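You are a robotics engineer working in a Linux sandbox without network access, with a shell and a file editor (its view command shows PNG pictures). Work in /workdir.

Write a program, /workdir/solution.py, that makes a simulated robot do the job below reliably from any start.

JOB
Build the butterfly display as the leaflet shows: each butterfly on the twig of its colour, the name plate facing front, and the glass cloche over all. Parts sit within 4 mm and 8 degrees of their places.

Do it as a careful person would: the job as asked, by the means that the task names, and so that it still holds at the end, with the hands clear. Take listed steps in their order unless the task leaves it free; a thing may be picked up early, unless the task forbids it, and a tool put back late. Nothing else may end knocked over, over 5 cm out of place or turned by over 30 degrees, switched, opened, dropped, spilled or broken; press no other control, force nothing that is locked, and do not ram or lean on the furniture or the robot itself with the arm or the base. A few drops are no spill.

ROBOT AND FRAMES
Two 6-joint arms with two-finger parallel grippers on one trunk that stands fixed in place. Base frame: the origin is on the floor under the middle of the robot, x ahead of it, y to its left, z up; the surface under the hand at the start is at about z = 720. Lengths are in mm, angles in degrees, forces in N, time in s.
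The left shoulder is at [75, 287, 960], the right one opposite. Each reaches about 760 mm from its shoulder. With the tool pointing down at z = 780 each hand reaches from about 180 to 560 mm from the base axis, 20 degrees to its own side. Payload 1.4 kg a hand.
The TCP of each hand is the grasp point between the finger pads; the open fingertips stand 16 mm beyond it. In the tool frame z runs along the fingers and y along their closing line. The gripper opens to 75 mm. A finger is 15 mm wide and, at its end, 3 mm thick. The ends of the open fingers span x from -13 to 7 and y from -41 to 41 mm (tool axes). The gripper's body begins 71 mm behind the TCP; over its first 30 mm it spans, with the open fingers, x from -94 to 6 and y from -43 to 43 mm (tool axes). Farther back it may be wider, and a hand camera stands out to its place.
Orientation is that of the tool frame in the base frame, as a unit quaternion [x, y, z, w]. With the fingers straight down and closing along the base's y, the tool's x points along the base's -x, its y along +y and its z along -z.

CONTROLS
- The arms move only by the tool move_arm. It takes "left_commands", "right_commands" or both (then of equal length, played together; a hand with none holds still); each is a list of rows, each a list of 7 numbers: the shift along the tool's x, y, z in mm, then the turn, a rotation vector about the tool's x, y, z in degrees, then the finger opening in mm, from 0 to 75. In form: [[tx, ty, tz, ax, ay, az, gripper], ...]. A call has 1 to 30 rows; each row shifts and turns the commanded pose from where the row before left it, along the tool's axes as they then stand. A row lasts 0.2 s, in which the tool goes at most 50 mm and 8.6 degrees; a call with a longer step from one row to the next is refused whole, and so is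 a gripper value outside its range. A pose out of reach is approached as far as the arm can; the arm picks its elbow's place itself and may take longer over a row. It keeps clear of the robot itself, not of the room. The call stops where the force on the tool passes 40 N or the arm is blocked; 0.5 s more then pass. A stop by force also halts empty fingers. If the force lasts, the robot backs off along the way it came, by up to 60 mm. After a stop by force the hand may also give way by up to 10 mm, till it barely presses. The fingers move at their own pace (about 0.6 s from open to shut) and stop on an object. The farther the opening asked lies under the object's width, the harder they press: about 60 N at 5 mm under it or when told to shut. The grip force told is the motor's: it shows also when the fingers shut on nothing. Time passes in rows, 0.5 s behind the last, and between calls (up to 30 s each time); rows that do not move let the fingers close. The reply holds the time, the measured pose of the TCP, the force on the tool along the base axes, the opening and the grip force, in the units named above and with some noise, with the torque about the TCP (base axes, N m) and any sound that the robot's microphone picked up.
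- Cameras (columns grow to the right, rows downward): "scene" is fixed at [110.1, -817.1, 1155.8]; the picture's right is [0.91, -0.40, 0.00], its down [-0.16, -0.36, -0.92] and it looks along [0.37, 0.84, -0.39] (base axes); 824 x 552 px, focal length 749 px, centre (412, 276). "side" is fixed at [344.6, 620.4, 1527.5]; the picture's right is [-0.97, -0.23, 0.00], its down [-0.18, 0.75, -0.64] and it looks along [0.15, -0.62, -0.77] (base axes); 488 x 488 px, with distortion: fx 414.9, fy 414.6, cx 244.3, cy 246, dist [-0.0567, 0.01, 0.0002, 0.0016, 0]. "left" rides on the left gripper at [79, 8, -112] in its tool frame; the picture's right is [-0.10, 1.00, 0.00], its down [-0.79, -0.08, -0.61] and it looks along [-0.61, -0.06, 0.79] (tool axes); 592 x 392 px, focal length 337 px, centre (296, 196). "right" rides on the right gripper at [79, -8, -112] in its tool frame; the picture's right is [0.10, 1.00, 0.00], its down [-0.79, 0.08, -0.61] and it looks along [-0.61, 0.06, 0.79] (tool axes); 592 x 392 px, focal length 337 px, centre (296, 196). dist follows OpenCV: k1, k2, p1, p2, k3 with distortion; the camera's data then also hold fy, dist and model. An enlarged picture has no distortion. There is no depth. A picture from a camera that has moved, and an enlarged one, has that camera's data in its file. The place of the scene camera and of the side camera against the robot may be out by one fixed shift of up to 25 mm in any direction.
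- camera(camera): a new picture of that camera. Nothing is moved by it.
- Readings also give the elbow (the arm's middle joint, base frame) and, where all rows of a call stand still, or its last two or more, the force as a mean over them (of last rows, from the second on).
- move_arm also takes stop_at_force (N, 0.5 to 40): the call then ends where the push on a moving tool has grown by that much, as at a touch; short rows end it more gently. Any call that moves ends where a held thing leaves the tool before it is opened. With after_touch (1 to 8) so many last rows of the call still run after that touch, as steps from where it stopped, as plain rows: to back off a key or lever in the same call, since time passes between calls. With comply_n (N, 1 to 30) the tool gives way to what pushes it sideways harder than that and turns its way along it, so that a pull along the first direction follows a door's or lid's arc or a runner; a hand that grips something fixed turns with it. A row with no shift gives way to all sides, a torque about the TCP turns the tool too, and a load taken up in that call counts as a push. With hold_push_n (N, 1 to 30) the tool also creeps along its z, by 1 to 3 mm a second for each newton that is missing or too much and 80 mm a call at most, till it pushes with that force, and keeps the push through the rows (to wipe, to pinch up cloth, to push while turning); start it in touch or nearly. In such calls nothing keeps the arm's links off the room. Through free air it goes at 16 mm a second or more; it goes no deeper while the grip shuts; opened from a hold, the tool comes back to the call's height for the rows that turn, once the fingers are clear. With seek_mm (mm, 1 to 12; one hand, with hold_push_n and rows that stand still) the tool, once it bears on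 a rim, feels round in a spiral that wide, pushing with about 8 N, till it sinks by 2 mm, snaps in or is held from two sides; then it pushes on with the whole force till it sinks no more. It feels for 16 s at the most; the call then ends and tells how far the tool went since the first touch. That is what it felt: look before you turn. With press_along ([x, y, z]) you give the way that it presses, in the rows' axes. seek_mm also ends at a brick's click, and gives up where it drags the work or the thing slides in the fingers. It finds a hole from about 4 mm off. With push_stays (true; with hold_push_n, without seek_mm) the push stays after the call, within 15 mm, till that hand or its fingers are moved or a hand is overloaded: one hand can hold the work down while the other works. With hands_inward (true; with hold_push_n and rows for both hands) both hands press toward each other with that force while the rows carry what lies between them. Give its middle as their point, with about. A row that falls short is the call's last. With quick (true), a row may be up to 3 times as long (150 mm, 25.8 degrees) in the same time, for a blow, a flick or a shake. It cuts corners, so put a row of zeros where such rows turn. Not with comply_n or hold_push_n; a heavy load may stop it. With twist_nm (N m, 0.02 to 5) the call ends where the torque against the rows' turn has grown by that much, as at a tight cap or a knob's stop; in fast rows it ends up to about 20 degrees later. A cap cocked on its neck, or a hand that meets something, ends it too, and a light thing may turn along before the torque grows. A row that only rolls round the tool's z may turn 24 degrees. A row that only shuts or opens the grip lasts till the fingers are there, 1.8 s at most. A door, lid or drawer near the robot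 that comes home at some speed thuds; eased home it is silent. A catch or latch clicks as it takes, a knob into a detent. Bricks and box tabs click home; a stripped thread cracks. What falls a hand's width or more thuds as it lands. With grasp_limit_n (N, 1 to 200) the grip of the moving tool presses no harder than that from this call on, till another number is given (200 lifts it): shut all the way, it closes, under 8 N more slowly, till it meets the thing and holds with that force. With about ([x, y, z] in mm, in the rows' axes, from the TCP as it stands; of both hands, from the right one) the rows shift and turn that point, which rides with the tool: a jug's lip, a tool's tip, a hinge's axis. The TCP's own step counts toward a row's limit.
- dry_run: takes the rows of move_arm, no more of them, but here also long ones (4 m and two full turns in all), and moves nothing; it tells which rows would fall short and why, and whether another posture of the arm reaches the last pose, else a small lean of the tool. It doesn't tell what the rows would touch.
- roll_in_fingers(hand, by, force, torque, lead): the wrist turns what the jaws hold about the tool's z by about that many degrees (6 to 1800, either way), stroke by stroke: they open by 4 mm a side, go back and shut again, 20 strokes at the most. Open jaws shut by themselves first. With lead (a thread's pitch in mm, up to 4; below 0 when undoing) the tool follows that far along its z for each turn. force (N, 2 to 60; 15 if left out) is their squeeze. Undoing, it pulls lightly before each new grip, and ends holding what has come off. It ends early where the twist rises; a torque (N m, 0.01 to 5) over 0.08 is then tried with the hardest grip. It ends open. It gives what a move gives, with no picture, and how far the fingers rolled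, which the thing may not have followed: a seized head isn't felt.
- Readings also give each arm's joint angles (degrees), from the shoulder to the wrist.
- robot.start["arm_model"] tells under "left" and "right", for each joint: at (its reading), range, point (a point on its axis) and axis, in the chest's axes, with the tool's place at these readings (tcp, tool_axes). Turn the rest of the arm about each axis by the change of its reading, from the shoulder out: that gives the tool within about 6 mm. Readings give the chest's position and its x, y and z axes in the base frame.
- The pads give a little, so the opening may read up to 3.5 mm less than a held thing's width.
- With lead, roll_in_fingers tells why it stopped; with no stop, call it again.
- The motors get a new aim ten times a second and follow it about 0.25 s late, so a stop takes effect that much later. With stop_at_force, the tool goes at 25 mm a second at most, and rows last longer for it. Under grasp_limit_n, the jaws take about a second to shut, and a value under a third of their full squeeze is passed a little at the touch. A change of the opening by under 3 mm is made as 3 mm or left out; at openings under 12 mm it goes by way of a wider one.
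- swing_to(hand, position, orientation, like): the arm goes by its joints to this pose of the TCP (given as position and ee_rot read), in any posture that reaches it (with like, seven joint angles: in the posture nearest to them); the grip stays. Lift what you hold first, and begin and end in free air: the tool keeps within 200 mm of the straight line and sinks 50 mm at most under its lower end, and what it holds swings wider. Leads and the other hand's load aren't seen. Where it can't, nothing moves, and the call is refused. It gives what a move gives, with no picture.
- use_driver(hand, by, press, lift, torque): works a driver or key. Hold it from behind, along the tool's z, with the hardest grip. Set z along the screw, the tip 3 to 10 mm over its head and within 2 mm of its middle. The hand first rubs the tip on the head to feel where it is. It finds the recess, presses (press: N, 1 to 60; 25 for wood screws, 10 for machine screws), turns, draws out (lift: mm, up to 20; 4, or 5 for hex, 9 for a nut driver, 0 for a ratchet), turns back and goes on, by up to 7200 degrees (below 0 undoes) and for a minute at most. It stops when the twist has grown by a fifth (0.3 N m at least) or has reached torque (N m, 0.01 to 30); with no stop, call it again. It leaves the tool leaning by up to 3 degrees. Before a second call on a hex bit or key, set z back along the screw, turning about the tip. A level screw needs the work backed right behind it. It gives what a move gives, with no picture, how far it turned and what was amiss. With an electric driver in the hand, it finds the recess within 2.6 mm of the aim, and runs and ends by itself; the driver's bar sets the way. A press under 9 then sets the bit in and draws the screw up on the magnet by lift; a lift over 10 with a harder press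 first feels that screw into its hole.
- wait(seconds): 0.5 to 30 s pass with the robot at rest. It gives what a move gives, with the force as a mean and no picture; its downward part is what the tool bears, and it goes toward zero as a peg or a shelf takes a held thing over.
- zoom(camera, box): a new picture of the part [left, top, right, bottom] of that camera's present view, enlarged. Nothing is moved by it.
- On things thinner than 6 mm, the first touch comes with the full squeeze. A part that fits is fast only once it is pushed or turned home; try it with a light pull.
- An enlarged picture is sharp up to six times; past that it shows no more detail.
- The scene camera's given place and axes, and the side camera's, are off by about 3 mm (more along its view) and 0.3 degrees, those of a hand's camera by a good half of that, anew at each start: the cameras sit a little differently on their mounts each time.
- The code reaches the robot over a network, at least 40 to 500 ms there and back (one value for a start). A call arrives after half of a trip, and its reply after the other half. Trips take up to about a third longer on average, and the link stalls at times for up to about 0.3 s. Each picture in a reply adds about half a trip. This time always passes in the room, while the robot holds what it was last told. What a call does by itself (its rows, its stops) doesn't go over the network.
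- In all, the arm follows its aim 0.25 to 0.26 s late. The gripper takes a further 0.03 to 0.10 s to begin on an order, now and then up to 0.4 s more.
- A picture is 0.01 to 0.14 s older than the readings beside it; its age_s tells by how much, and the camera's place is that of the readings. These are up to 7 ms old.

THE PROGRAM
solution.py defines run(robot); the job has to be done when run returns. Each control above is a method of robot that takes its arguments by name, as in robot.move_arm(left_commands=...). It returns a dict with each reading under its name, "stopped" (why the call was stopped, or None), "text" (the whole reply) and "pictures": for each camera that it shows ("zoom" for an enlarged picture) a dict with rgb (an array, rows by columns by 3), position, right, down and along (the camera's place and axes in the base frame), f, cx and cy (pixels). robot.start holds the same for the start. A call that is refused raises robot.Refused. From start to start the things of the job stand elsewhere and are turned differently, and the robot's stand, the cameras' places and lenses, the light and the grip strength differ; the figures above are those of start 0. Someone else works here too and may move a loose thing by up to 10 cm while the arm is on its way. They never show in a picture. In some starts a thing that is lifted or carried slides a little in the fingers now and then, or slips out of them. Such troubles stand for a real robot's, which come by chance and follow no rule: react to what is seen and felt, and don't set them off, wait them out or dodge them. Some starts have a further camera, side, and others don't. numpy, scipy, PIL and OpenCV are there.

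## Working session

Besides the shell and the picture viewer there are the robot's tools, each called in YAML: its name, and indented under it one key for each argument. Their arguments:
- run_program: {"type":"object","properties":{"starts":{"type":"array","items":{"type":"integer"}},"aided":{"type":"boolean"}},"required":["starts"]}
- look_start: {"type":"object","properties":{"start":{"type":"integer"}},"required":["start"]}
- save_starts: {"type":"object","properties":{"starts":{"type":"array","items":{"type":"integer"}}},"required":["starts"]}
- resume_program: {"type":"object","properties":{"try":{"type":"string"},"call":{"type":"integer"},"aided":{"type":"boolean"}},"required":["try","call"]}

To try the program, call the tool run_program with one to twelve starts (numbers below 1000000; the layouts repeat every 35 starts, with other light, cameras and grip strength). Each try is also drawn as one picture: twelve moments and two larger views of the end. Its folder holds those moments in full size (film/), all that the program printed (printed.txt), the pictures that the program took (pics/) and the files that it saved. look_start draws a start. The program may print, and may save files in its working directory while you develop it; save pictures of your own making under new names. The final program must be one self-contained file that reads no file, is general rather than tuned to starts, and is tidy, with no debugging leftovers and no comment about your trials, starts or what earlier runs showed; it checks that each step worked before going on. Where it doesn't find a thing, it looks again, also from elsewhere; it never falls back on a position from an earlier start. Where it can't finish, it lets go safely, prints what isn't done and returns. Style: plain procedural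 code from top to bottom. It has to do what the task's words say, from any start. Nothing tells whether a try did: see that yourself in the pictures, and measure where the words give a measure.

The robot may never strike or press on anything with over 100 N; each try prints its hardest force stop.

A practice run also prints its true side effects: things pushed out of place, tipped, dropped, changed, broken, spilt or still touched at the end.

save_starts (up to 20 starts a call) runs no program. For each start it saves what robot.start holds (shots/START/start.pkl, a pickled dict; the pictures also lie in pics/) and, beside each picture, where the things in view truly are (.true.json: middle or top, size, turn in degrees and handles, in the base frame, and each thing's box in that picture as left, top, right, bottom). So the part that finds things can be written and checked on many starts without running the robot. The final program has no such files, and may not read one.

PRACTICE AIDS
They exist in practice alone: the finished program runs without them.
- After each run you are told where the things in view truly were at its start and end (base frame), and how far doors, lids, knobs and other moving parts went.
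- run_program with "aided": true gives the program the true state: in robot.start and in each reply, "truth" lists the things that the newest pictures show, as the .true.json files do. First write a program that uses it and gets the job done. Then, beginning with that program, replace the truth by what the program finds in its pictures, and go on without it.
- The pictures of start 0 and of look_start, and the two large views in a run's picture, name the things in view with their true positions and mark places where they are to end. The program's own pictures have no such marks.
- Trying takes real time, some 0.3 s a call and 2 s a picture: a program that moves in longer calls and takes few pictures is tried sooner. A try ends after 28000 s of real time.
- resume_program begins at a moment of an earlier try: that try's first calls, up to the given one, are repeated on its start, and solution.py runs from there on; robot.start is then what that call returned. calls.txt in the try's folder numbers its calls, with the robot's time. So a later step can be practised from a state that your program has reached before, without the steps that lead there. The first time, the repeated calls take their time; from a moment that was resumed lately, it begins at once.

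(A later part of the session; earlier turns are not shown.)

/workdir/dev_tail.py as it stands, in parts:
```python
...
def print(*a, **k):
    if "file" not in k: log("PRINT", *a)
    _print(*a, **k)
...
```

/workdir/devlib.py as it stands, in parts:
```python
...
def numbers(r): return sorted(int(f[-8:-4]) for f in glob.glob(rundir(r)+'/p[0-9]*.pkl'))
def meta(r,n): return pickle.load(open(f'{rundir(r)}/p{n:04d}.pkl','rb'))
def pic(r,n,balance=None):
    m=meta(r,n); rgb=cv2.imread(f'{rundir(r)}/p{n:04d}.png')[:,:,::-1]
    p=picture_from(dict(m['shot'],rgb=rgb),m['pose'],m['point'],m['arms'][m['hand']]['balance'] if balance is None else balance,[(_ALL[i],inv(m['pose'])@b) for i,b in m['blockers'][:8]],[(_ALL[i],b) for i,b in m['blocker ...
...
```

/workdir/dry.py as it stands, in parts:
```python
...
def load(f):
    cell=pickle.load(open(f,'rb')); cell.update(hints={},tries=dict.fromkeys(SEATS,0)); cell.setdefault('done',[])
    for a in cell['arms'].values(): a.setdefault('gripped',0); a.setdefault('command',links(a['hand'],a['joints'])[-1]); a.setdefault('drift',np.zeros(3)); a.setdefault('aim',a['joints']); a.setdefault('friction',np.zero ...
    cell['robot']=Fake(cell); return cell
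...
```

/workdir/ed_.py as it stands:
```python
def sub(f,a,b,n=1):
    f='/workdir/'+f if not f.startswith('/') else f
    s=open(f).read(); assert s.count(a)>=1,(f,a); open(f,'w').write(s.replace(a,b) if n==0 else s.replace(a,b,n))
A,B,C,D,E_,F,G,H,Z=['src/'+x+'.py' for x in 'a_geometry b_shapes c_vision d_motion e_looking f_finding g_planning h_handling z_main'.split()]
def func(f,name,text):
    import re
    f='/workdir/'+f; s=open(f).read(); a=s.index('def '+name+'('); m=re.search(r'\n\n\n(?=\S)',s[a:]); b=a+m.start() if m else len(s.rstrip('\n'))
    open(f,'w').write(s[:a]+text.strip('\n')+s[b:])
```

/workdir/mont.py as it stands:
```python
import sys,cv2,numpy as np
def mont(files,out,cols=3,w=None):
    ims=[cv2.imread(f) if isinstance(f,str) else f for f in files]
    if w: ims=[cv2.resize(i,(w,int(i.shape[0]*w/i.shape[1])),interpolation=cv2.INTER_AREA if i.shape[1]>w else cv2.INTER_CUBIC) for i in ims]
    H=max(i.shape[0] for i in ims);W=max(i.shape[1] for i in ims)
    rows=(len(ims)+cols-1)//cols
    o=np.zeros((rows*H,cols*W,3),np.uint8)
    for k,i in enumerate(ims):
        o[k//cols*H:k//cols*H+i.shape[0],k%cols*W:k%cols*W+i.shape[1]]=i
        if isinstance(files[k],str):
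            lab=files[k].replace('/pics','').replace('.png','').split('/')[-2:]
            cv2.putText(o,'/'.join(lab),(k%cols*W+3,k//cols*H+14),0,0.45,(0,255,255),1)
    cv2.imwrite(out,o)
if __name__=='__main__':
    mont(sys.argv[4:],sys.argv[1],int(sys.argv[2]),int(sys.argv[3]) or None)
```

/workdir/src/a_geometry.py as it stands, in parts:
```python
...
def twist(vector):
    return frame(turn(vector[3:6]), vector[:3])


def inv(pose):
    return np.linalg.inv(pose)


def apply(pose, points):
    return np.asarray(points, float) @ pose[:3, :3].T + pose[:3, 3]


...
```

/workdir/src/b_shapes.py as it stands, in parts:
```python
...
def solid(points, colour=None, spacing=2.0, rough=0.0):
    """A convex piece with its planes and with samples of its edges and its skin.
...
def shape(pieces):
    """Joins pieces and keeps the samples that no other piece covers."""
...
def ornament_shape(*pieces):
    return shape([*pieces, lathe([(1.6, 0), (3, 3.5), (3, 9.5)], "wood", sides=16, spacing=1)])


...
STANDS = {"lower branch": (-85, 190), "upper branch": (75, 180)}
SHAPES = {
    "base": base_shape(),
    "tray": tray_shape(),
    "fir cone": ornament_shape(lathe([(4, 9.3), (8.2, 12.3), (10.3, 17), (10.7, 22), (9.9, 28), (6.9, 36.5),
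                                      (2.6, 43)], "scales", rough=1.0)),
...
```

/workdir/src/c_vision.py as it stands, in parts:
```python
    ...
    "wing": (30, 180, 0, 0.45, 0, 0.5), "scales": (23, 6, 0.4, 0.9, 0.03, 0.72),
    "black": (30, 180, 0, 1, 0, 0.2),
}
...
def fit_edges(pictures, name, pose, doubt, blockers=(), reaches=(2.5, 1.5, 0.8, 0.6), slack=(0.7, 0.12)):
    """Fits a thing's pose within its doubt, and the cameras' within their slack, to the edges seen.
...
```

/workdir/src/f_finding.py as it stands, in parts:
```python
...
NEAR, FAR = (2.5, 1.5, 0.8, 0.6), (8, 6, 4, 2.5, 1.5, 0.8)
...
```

View /workdir/v/a.png

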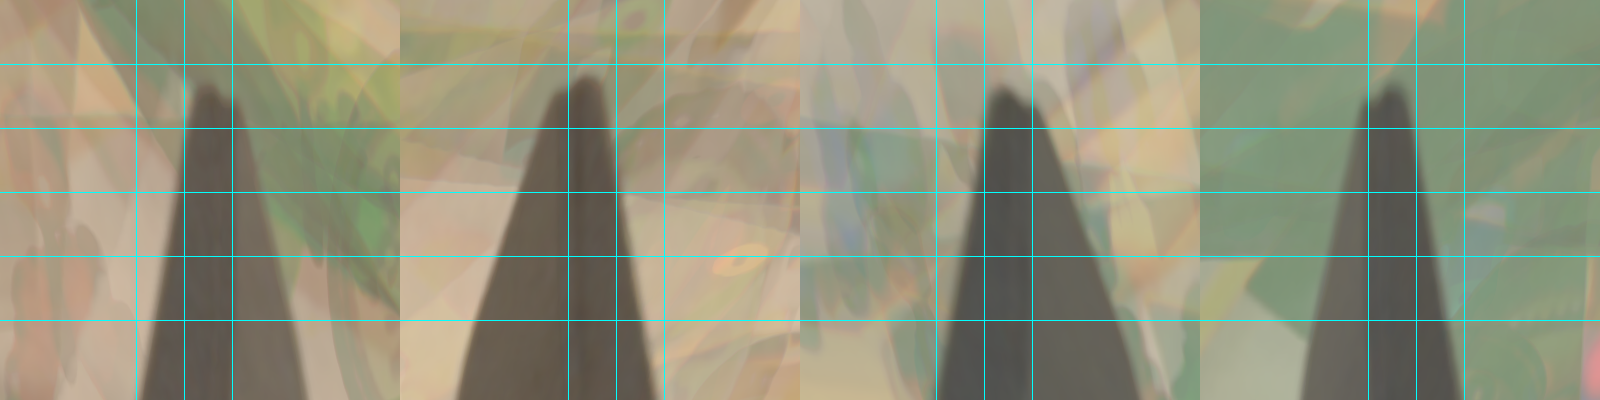

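```bash
cd /workdir && cp -r src src_021
python3 - <<'E'
from ed_ import *
sub(B,'''    "fir cone": ornament_shape(''','''    "fingertips": shape([solid([(x, side * y, z) for x, y, z in FINGERTIP], "finger", 1) for side in (-1, 1)]),
    "fir cone": ornament_shape(''')
sub(B,'''SHAPES = {
''','''FINGERTIP = [(5.5, 37.5, 14.6), (5.5, 39.9, 14.6), (-6.5, 37.5, 14.4), (6.5, 43.3, -5), (6.5, 37.5, -5)]
SHAPES = {
''')
sub(C,'''"black": (30, 180, 0, 1, 0, 0.2),''','''"black": (30, 180, 0, 1, 0, 0.2), "finger": (30, 180, 0, 0.35, 0, 0.35),''')
E
cat > t.py <<'E'
exec(open('/workdir/devlib.py').read())
V=pickle.load(open('v/V.pkl','rb')); mid=SHAPES['fingertips']['middle']; R=[]
for (f,h),v in V.items():
    r=tuple(map(int,f.split('_'))); arm=pickle.load(open(f'v/g{f}.pkl','rb'))[0][h]
    views=[dict(pic(r,n,np.ones(3)),pose=arm['lens'],fingers=[],other_arm=[]) for n in numbers(r)[2:22] if meta(r,n)['hand']==h]
    fit=fit_edges(views,'fingertips',np.eye(4),(4,.01),reaches=FAR+(.6,.6),slack=(.05,.01))
    seen=apply(inv(arm['lens'])@fit['pose'],mid); d=seen-apply(inv(arm['lens']@twist(v[12:18])),mid); R.append(d)
    print(f,h[0],'%.2f'%fit['support'],(apply(inv(arm['lens']),mid)-seen).round(1),'vs full',d.round(1),'vs was',(seen-apply(inv(arm['camera']),mid)).round(1))
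print(np.median(R,0))
E
python3 t.py | sed 's/  */ /g; s/\[ /[/g'
```

```text
20_0 l 0.60 [0.3 1.9 -0.6] vs full [-0.3 -0.7 0. ] vs was [0. -0.9 0.9]
20_0 r 0.60 [1.8 1. -1.6] vs full [-0.4 -1.3 1.4] vs was [-0.4 -0.6 1.2]
20_15 l 0.56 [1.6 0.6 -0.4] vs full [0.1 -1.5 1.5] vs was [-0.4 0. 0.7]
20_15 r 0.59 [0.3 1.9 -0.2] vs full [-0. -1. 0.6] vs was [0.2 -1.5 0.9]
20_18 l 0.63 [3.1 1.2 -4. ] vs full [-0.8 -0.1 0.6] vs was [-1.2 -1.5 1.4]
20_18 r 0.57 [-0.7 -0.4 2.4] vs full [0.6 -3.5 2.4] vs was [1.2 2.6 2.2]
20_2 l 0.56 [2.8 1. -0.9] vs full [0. -0.7 0.2] vs was [0.3 -2. 0.1]
20_2 r 0.59 [0.1 1.4 1.4] vs full [0.4 -0.4 0.8] vs was [0.4 0.4 0. ]
20_7 l 0.57 [1.8 0.9 -3. ] vs full [-0.3 -0.7 0.7] vs was [-0.3 -1.5 1. ]
20_7 r 0.63 [3.1 1.4 1.5] vs full [-0.3 -0.8 0.6] vs was [-0.3 -0.4 0.4]
21_0 l 0.60 [0.3 1.9 -0.6] vs full [-0.2 -0.3 0.1] vs was [0.1 -0.6 0.5]
21_0 r 0.60 [1.8 1.1 -1.6] vs full [-0.2 -1. 1.5] vs was [-0.3 -0.6 1.2]
21_13 l 0.55 [-1. 1.4 -4.3] vs full [0.2 -1.7 1.7] vs was [0.1 -4.5 2. ]
21_13 r 0.62 [0.3 1.8 -3.4] vs full [-0.2 -0.9 1. ] vs was [-0.4 0.1 0.3]
21_18 l 0.64 [3.1 1.2 -4. ] vs full [-0.9 -2. 1. ] vs was [-0.6 -1.5 1. ]
21_18 r 0.55 [-0.7 -0.4 2.4] vs full [0.7 -2.8 1.2] vs was [0.2 0.8 2. ]
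21_3 l 0.60 [3.5 1.5 -0.3] vs full [-0.2 -0.6 -0.1] vs was [-0.6 -0.4 0.4]
21_3 r 0.59 [0.5 -1.7 1.2] vs full [-0.1 0.8 -0.6] vs was [-0.2 0.1 -0. ]
[-0.2 -0.84 0.79]
```

```bash
cd /workdir && ls && wc -l src/* && cat src/a_geometry.py src/b_shapes.py
```

```text
__pycache__
bo.py
br.py
build.py
cal0.pkl
cal0.py
cal0w.pkl
cfit.py
col.py
dev_extra.py
dev_tail.py
devlib.py
dry.py
e1.py
e2.py
e3.py
ed.py
ed6.pkl
ed_.py
ev.py
gather.py
kin.pkl
kin.py
kin2.py
kin3.py
lag.py
lag2.py
lag3.py
lag4.py
lag5.py
lag6.py
lag7.py
layouts.py
lg.sh
lg2.sh
lib.py
meas.py
mont.py
mv.py
mvs.py
pics
pk.py
pl.py
pl2.py
plan.py
plot.py
prof.py
reach.py
runs
sb.py
sfm.py
sfm6.pkl
sh.py
shots
sight.py
sk.py
solution.py
src
src_020
src_021
start0
t.py
t2.py
v
weak.py
  211 src/a_geometry.py
  223 src/b_shapes.py
  312 src/c_vision.py
  248 src/d_motion.py
  145 src/e_looking.py
  275 src/f_finding.py
  220 src/g_planning.py
  334 src/h_handling.py
   85 src/z_main.py
 2053 total
"""Builds the butterfly display: ornaments and name plate, lower branch, four
butterflies, upper branch, five butterflies, glass cloche.

Lengths are in mm and angles in degrees. Poses are 4x4 matrices in the table
frame: its origin is the middle of the moss as first seen, x points away from
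the name plate's slot and z up.
"""
import itertools

import cv2
import numpy as np
from scipy.spatial import ConvexHull, cKDTree
from scipy.spatial.transform import Rotation

HANDS = ("left", "right")
OTHER = {"left": "right", "right": "left"}
UP = np.array([0.0, 0.0, 1.0])
MOSS_HEIGHT, TRAY, TABLE = 765.0, -36.0, -45.0


class Trouble(Exception):
    """A step did not work; the text says how."""


# ---------------------------------------------------------------- geometry

def turn(vector):
    return Rotation.from_rotvec(np.radians(vector)).as_matrix()


def turn_of(matrix):
    return np.degrees(Rotation.from_matrix(matrix[..., :3, :3]).as_rotvec())


def frame(rotation=np.eye(3), position=(0, 0, 0)):
    rotation, position = np.asarray(rotation), np.asarray(position)
    shape = np.broadcast_shapes(rotation.shape[:-2], position.shape[:-1])
    pose = np.zeros(shape + (4, 4))
    pose[..., :3, :3], pose[..., :3, 3], pose[..., 3, 3] = rotation, position, 1
    return pose


def shift(*position):
    return frame(position=position if len(position) == 3 else position[0])


def spin(axis, angle):
    """Pose turned about coordinate axis 0, 1 or 2; angle may be an array."""
    angle = np.radians(angle)
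    pose = np.tile(np.eye(4), np.shape(angle) + (1, 1))
    a, b = (axis + 1) % 3, (axis + 2) % 3
    pose[..., a, a] = pose[..., b, b] = np.cos(angle)
    pose[..., b, a] = np.sin(angle)
    pose[..., a, b] = -np.sin(angle)
    return pose


def twist(vector):
    return frame(turn(vector[3:6]), vector[:3])


def inv(pose):
    return np.linalg.inv(pose)


def apply(pose, points):
    return np.asarray(points, float) @ pose[:3, :3].T + pose[:3, 3]


def norm(vectors):
    return np.sqrt(np.einsum("...i,...i", vectors, vectors))


def unit(vectors):
    return vectors / np.maximum(norm(vectors), 1e-9)[..., None]


def tilt_of(pose):
    return np.degrees(np.arccos(np.clip(pose[..., 2, 2], -1, 1)))


def heading(vector):
    return np.degrees(np.arctan2(vector[1], vector[0]))


def wrap(angle):
    return (angle + 180) % 360 - 180


def swing(start, end):
    """The least rotation that takes one direction to another."""
    axis = np.cross(start, end) + [1e-9, 0, 0]
    angle = np.degrees(np.arctan2(norm(axis), np.sum(start * end, axis=-1)))
    return turn(unit(axis) * angle[..., None])


def between(start, end, share):
    rotation = start[:3, :3] @ turn(turn_of(inv(start) @ end) * share)
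    return frame(rotation, start[:3, 3] + share * (end[:3, 3] - start[:3, 3]))


def pointing(yaw, pitch=0.0, roll=0.0):
    """Tool axes with the fingers down, then pitched toward the heading yaw."""
    return spin(2, yaw) @ spin(1, -np.asarray(pitch)) @ spin(0, roll) @ spin(1, 180)


def least_squares(residuals, start, rounds, soft):
    """Gauss-Newton fit that discounts residuals beyond soft after two rounds."""
    values = np.array(start, float)
    for index in range(rounds):
        now = residuals(values)
        slopes = np.array([(residuals(values + step) - now) * 1e3
                           for step in np.eye(len(values)) * 1e-3])
        weights = 1 / (1 + (now / soft) ** 2 * (index > 1))
        values -= np.linalg.solve(slopes * weights @ slopes.T, slopes @ (weights * now))
    return values


# -------------------------------------------------------------- kinematics

SHOULDER = {"left": (60, 300, 960.1), "right": (60, -300, 960.1)}
WRIST_TO_TOOL = shift(166.3, 0, -44) @ spin(1, 90)
JOINT_LOW = np.array([-110, -88, 2, -88, -88, -118])
JOINT_HIGH = np.array([110, 118, 175, 88, 88, 118])
LINK_MASSES = ((1, 1.5, (0, 0, 132)), (2, 1.0, (122, 0, 30)), (3, 0.45, (74, 0, 40)),
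               (4, 0.4, (35, 0, 0)), (6, 0.6, (-40, 0, -90)))
JOINT_FLEX = np.array([0, 0.04, 0.02, 0.36, 0.7, 0])
JOINT_PLAY = np.array([0, 0.1, 0, 0.08, 0.08, 0.04])
FIRST_JOINT_PLAY = 0.1
MOTOR_GIVE = np.array([0, 0.72, 0.72, 5.7, 5.7, 0])
# how far friction holds each motor back, and how fast that builds up when the joint turns round
FRICTION_LAG = np.array([0.1, 0.32, 0.14, 0.1, 0.15, 0.1])
FRICTION_RATE = np.array([0.8, 3.5, 1.2, 0.8, 1.1, 1.1])


def links(hand, joints):
    """Frames of the six links and of the tool, in the robot's frame."""
    q = np.moveaxis(np.asarray(joints, float), -1, 0)
    steps = [shift(SHOULDER[hand]) @ spin(2, q[0]), shift(20, 0, 0) @ spin(1, q[1]),
             shift(0, 0, 264) @ spin(1, q[2] - 90), shift(245, 0, 60) @ spin(1, q[3]),
             shift(74, 0, 0) @ spin(2, q[4]), spin(0, q[5]), WRIST_TO_TOOL]
    return list(itertools.accumulate(steps, np.matmul))


def joints_for(hand, poses):
    """Elbow-up joint angles for tool poses in the robot's frame; NaN beyond reach."""
    wrist = poses @ inv(WRIST_TO_TOOL)
    x, y, z = np.moveaxis(wrist[..., :3, 3] - SHOULDER[hand], -1, 0)
    first = np.degrees(np.arctan2(y, x))
    local = spin(2, -first) @ wrist
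    fifth = np.degrees(np.arcsin(np.clip(local[..., 1, 0], -1, 1)))
    sixth = np.degrees(np.arctan2(-local[..., 1, 2], local[..., 1, 1]))
    dip = np.arctan2(-local[..., 2, 0], local[..., 0, 0])
    dip = np.where(dip < -np.pi / 2, dip + 2 * np.pi, dip)
    out, up = np.hypot(x, y) - 20 - 74 * np.cos(dip), z + 74 * np.sin(dip)
    span, forearm = np.hypot(out, up), np.hypot(245, 60)
    with np.errstate(invalid="ignore"):
        at_shoulder = np.arccos((264 ** 2 + span ** 2 - forearm ** 2) / (2 * 264 * span))
        at_elbow = np.arccos((264 ** 2 + forearm ** 2 - span ** 2) / (2 * 264 * forearm))
    second = np.degrees(np.arctan2(out, up) - at_shoulder)
    third = 180 - np.degrees(at_elbow - np.arctan2(60, 245))
    fourth = np.degrees(dip) - second - third + 90
    return np.stack([first, second, third, fourth, fifth, sixth], axis=-1)


def joint_room(joints):
    """Degrees to the nearest joint limit; the elbow ends where the arm is straight."""
    room = np.minimum(joints - JOINT_LOW, JOINT_HIGH - joints).min(axis=-1)
    return np.nan_to_num(np.minimum(room, (joints[..., 2] - 24) / 3), nan=-99)


def torques_of(hand, joints, masses):
    """The torques in N m that (link, kg, place) masses put on the joints."""
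    frames = links(hand, joints)
    torques = np.zeros(np.shape(joints))
    for link, mass, middle in masses:
        place = frames[link] @ np.r_[middle, 1]
        for joint, axis in enumerate((2, 1, 1, 1, 2, 0)[:link + 1]):
            arm, way = place - frames[joint][..., 3], frames[joint][..., axis]
            lever = arm[..., 0] * way[..., 1] - arm[..., 1] * way[..., 0]
            torques[..., joint] += lever * mass * 0.00981
    return torques


def sag(hand, joints, load):
    """How far the links hang below the motors' angles under their weight and a load (kg)."""
    torques = torques_of(hand, joints, LINK_MASSES + ((6, load, (0, 0, 0)),))
    return JOINT_FLEX * torques + JOINT_PLAY * np.tanh(torques / 0.05)


def give(arm, joints):
    """How far the soft motors yield to the arm's load."""
    return MOTOR_GIVE * torques_of(arm["hand"], joints, [(6, arm["load"], (0, 0, 9))])


def true_tool(arm, joints):
    """Where the tool truly is in the table frame at these motor angles."""
    bent = joints + arm["offsets"] + sag(arm["hand"], joints, arm["load"])
    bent[..., 0] += arm["play"]
    return arm["mount"] @ links(arm["hand"], bent)[-1]


def rough_joints(arm, poses):
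    return joints_for(arm["hand"], inv(arm["mount"]) @ poses) - arm["offsets"]


def motor_joints(arm, pose):
    """The motor angles that bring the tool to this pose of the table frame."""
    joints = rough_joints(arm, pose)
    joints[0] -= arm["play"]
    return joints - sag(arm["hand"], joints, arm["load"])


# ------------------------------------------------------------------ shapes

def thinned(points, spacing):
    """Indices of about one point for each cube of that size."""
    return np.unique(np.round(points[:, :3] / spacing), axis=0, return_index=True)[1]


def solid(points, colour=None, spacing=2.0, rough=0.0):
    """A convex piece with its planes and with samples of its edges and its skin.

    rough tells by how many mm the real outline may differ from the piece's.
    """
    hull = ConvexHull(points)
    edges, skin = [], []
    for face, corners in enumerate(hull.simplices):
        normal, (a, b, c) = hull.equations[face, :3], hull.points[corners]
        count = int(max(norm(b - a), norm(c - a)) / spacing * 1.5) + 2
        u, v = np.array(np.triu_indices(count + 1)) / count
        spots = a + np.outer(u, b - a) + np.outer(1 - v, c - a)
        skin.append(np.c_[spots, np.tile(normal, (len(spots), 1))])
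        for corner, other in enumerate(hull.neighbors[face]):
            beside = hull.equations[other, :3]
            if other > face and normal @ beside < 0.9999:
                start, end = hull.points[np.delete(corners, corner)]
                count = int(norm(end - start) / spacing) + 1
                edges += [np.r_[start + (end - start) * share, unit(end - start), normal, beside]
                          for share in (np.arange(count) + 0.5) / count]
    skin, corners = np.concatenate(skin), hull.points[hull.vertices]
    middle = (corners.min(axis=0) + corners.max(axis=0)) / 2
    return dict(planes=np.unique(hull.equations.round(4), axis=0), corners=corners,
                middle=np.r_[middle, 1], size=norm(corners - middle).max(), colour=colour, rough=rough,
                edges=np.array(edges), skin=skin[thinned(skin, spacing)])


def ring(radius, height, at=(0, 0), sides=24):
    angles = np.arange(sides) * 2 * np.pi / sides
    return np.c_[at[0] + radius * np.cos(angles), at[1] + radius * np.sin(angles),
                 np.full(sides, height)]


def lathe(profile, colour=None, at=(0, 0), sides=24, spacing=2.0, rough=0.0):
    """A round piece from (radius, height) pairs."""
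    return solid(np.concatenate([ring(*step, at, sides) for step in profile]), colour, spacing, rough)


def disc(radius, height, colour, at=(0, 0)):
    return lathe([(radius, height - 0.03), (radius, height + 0.03)], colour, at)


def box(xs, ys, zs, colour=None, spacing=2.0):
    return solid(list(itertools.product(xs, ys, zs)), colour, spacing)


def slot(x, y, z, half_x, half_y):
    return box((x - half_x, x + half_x), (y - half_y, y + half_y), (z - 0.03, z + 0.03), "hole")


def prism(outline, heights, colour):
    return solid([(*corner, height) for corner in outline for height in heights], colour)


def depth_in(piece, points):
    """How far points lie inside a piece; below zero they lie outside."""
    return -(points @ piece["planes"][:, :3].T + piece["planes"][:, 3]).max(axis=1)


def shape(pieces):
    """Joins pieces and keeps the samples that no other piece covers."""
    joined = dict(pieces=pieces)
    for kind, cover in (("edges", 0.1), ("skin", 0.01)):
        samples = np.concatenate([piece[kind] for piece in pieces])
        owner = np.repeat(np.arange(len(pieces)), [len(piece[kind]) for piece in pieces])
        bare = np.max([depth_in(piece, samples[:, :3]) for piece in pieces], axis=0) < cover
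        joined[kind], joined[kind + "_owner"] = samples[bare], owner[bare]
    joined["colours"] = np.array([piece["colour"] or "" for piece in pieces])
    joined["rough"] = np.array([piece["rough"] if piece["colour"] else np.inf for piece in pieces])
    corners = np.concatenate([piece["corners"] for piece in pieces])
    joined["middle"] = (corners.min(axis=0) + corners.max(axis=0)) / 2
    joined["radius"] = norm(corners - joined["middle"]).max()
    joined["hull"] = solid(corners[thinned(corners, 3)], spacing=50)
    joined["cloud"] = joined["skin"][thinned(joined["skin"], 2.5 + joined["radius"] / 150), :3]
    return joined


def key_outline(half):
    """The branches' pegs and sockets: a square with two corners cut off."""
    return np.array([(1, 1), (1, -1), (-0.29, -1), (-1, -0.29), (-1, 0.29), (-0.29, 1)]) * half


def polar(radius, angle):
    return radius * np.array([np.cos(np.radians(angle)), np.sin(np.radians(angle))])


LOWER_SLEEVES = {"green": (48, -32, 46.8), "white": (48, 32, 46.8),
                 "orange": (52, -90, 46.8), "blue": (52, 90, 46.8)}
UPPER_SLEEVES = {"purple": (0, 0, 70), "teal": (40, -58, 50.4), "pink": (40, 58, 50.4),
                 "red": (40, -132, 50.4), "yellow": (40, 132, 50.4)}
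RINGS = {"fir cone": (-34, -43), "toadstool": (-34, 43), "snail": (-34, 0)}
SLOT_X, TRUNK_X = -59.55, 4.0


def branch_shape(trunk, sleeves):
    pieces = trunk + [prism(key_outline(6.5), (0, 12.5), "wood")]
    for colour, (radius, angle, top) in sleeves.items():
        at = polar(radius, angle)
        pieces += [lathe([(6.1, top - 12), (6.1, top)], colour, at),
                   disc(2.4, top, "hole", at),
                   lathe([(5.9, top - 15.5), (5.9, top - 12)], None, at, 12)]
        if radius:
            joints = [apply(spin(2, angle) @ shift(out, 0, height) @ spin(1, 70), ring(size, 0, sides=10))
                      for out, height, size in ((8, top - 26, 5.3), (radius / 2 + 3, top - 21.5, 4.5),
                                                (radius, top - 13, 3.4))]
            pieces += [solid(np.r_[joints[0], joints[1]], "twig", 3, 0.8),
                       solid(np.r_[joints[1], joints[2]], "twig", 3, 0.8)]
    return shape(pieces)


def butterfly_shape(colour):
    fore = [(1, 39.4), (1, 41.5), (12.1, 57.2), (15.5, 56.7), (18.7, 55), (21, 52.2), (22.2, 48.5),
            (21.8, 45), (20.3, 41.8), (17.8, 39.3)]
    hind = [(1, 41), (2.6, 28.5), (6.5, 27.4), (10.3, 28.3), (13.3, 30.5), (15.2, 33.7), (15.4, 37),
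            (14.3, 41)]
    patch = [(2, 36), (4, 30.5), (9, 31), (16.5, 43), (17, 49), (11, 52.5), (2, 41.5)]
    pieces = [lathe([(6, 12), (6, 21.5), (2.7, 25.5)], "brown"),
              lathe([(1.3, 0), (2, 3), (2, 12.5)], "pin", sides=12, spacing=1),
              lathe([(0.9, 25), (1.7, 43), (1.1, 48.3)], "black", sides=8, rough=0.2)]
    for side in (-1, 1):
        for corners, half, shade, rough in ((fore, 0.35, "wing", 0.4), (hind, 0.2, "wing", 0.4),
                                            (patch, 0.4, colour, np.inf)):
            corners = [(x, side * y, z) for y, z in corners for x in (-half, half)]
            pieces.append(solid(corners, shade, rough=rough))
    return shape(pieces)


def ornament_shape(*pieces):
    return shape([*pieces, lathe([(1.6, 0), (3, 3.5), (3, 9.5)], "wood", sides=16, spacing=1)])


def base_shape():
    pieces = [lathe([(73.1, 0), (76, -12)], "moss", sides=90, spacing=6),
              lathe([(100, TRAY), (100, -20), (93, -4)], "mahogany", sides=36, spacing=4, rough=np.inf),
              slot(SLOT_X, 0, 0, 3, 28.5), slot(TRUNK_X, 0, 0, 6.9, 6.9)]
    for at, colour in zip(RINGS.values(), ("brown", "red", "yellow")):
        pieces += [disc(6.16, 0.15, colour, at), disc(3.27, 0.18, "hole", at)]
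    return shape(pieces)


def tray_shape():
    """The racks and stands that are fixed on the tray."""
    blocks = [((x - 11, x + 11), (y - 95, y + 95), -20) for x, y in RACKS]
    blocks += [((x - 20, x + 20), (y - 20, y + 20), -20) for x, y in STANDS.values()]
    blocks += [((-151, -129), (-36, 36), -24), ((-111, -89), (265, 415), -22)]
    holes = [disc(2.4, -20, "hole", at) for at in RACK_HOLES] + [slot(-140, 0, -24, 3, 28.5)]
    holes += [slot(x, y, -20, 6.9, 6.9) for x, y in STANDS.values()]
    return shape([box(xs, ys, (TRAY, top), "wood", 3) for xs, ys, top in blocks] + holes)


RACKS = ((55, -215), (-20, -260), (-95, -305))
RACK_HOLES = [(x, y + step) for x, y in RACKS for step in (-75, 0, 75)]
STANDS = {"lower branch": (-85, 190), "upper branch": (75, 180)}
FINGERTIP = [(5.5, 37.5, 14.6), (5.5, 39.9, 14.6), (-6.5, 37.5, 14.4), (6.5, 43.3, -5), (6.5, 37.5, -5)]
SHAPES = {
    "base": base_shape(),
    "tray": tray_shape(),
    "fingertips": shape([solid([(x, side * y, z) for x, y, z in FINGERTIP], "finger", 1) for side in (-1, 1)]),
    "fir cone": ornament_shape(lathe([(4, 9.3), (8.2, 12.3), (10.3, 17), (10.7, 22), (9.9, 28), (6.9, 36.5),
                                      (2.6, 43)], "scales", rough=1.0)),
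    "toadstool": ornament_shape(lathe([(12.5, 30), (12.3, 33), (9.8, 37), (5, 40), (1, 41)], "red"),
                                lathe([(6.8, 8), (5.4, 30.5)], "stem")),
    "snail": ornament_shape(lathe([(5.5, 13.5), (8.4, 16), (9.2, 19), (8.2, 22), (1.2, 31)], "shell",
                                  rough=1.2),
                            lathe([(6, 8), (6, 12.5)], "olive")),
    "name plate": shape([box((-2.5, 2.5), (-28, 28), (0, 29), "black"),
                         box((-2.53, -2.47), (-25, 25), (10, 27), "gold")]),
    "lower branch": branch_shape([lathe([(14.3, 12), (13.8, 38), (12.8, 64)], "bark", spacing=3, rough=0.3),
                                  disc(12.7, 64, "wood"),
                                  prism(key_outline(6.9), (64, 64.06), "hole")], LOWER_SLEEVES),
    "upper branch": branch_shape([lathe([(12.8, 12), (10.8, 33), (8.3, 54.5)], "bark", spacing=3, rough=0.4)],
                                 UPPER_SLEEVES),
    "cloche": shape([lathe([(7, 190), (13, 195), (13, 207), (6, 212.5)], "knob", rough=0.4),
                     lathe([(81.75, 0.47), (81.75, 0.53)], "rim", sides=90, spacing=4),
                     lathe([(83, 1), (83, 128), (77, 149), (59, 167), (32, 179), (5, 183)], None,
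                           sides=36, spacing=5)]),
    **{colour + " butterfly": butterfly_shape(colour) for colour in (*LOWER_SLEEVES, *UPPER_SLEEVES)},
}


def finger_pieces(side):
    """One finger with its slide, shut, in the tool's frame."""
    cuts = [(16, -6, 3), (0, -22, 8), (-30, -50, 21), (-57, -96, 28), (-85, -96, 28)]
    return [solid([(x, side * y, z) for z, back, thick in cuts[first:last]
                   for x in (back, 6.5) for y in (0, thick)], spacing=8)
            for first, last in ((0, 2), (1, 3), (2, 4), (3, 5))]


FINGERS = {side: finger_pieces(side) for side in (-1, 1)}
PALM = [box((-96, 7), (-45, 45), (-100, -68), spacing=12),
        lathe([(30, -85), (30, -195)], at=(-43, 0), sides=10, spacing=12),
        box((62, 104), (-28, 28), (-143, -96), spacing=12),
        box((-20, 70), (-14, 14), (-133, -107), spacing=12)]
ARM_PIECES = {2: box((-35, 280), (-38, 38), (-20, 95), spacing=16),
              3: box((-35, 110), (-38, 38), (-35, 75), spacing=16)}


def hand_pieces(opening):
    """The gripper's pieces, each with its place in the tool's frame."""
    fingers = [(piece, shift(0, side * opening / 2, 0)) for side in FINGERS for piece in FINGERS[side]]
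    return fingers + [(piece, np.eye(4)) for piece in PALM]


def arm_pieces(arm, joints, opening):
    """The pieces of a whole arm, each with its place in the table frame."""
    frames = links(arm["hand"], joints + arm["offsets"])
    tool = true_tool(arm, joints)
    return ([(piece, tool @ place) for piece, place in hand_pieces(opening)]
            + [(piece, arm["mount"] @ frames[link]) for link, piece in ARM_PIECES.items()])


def placed_pieces(name, pose):
    """The pieces of a thing that hide what is behind them."""
    return [(piece, pose) for piece in SHAPES[name]["pieces"] if name != "cloche"]
```

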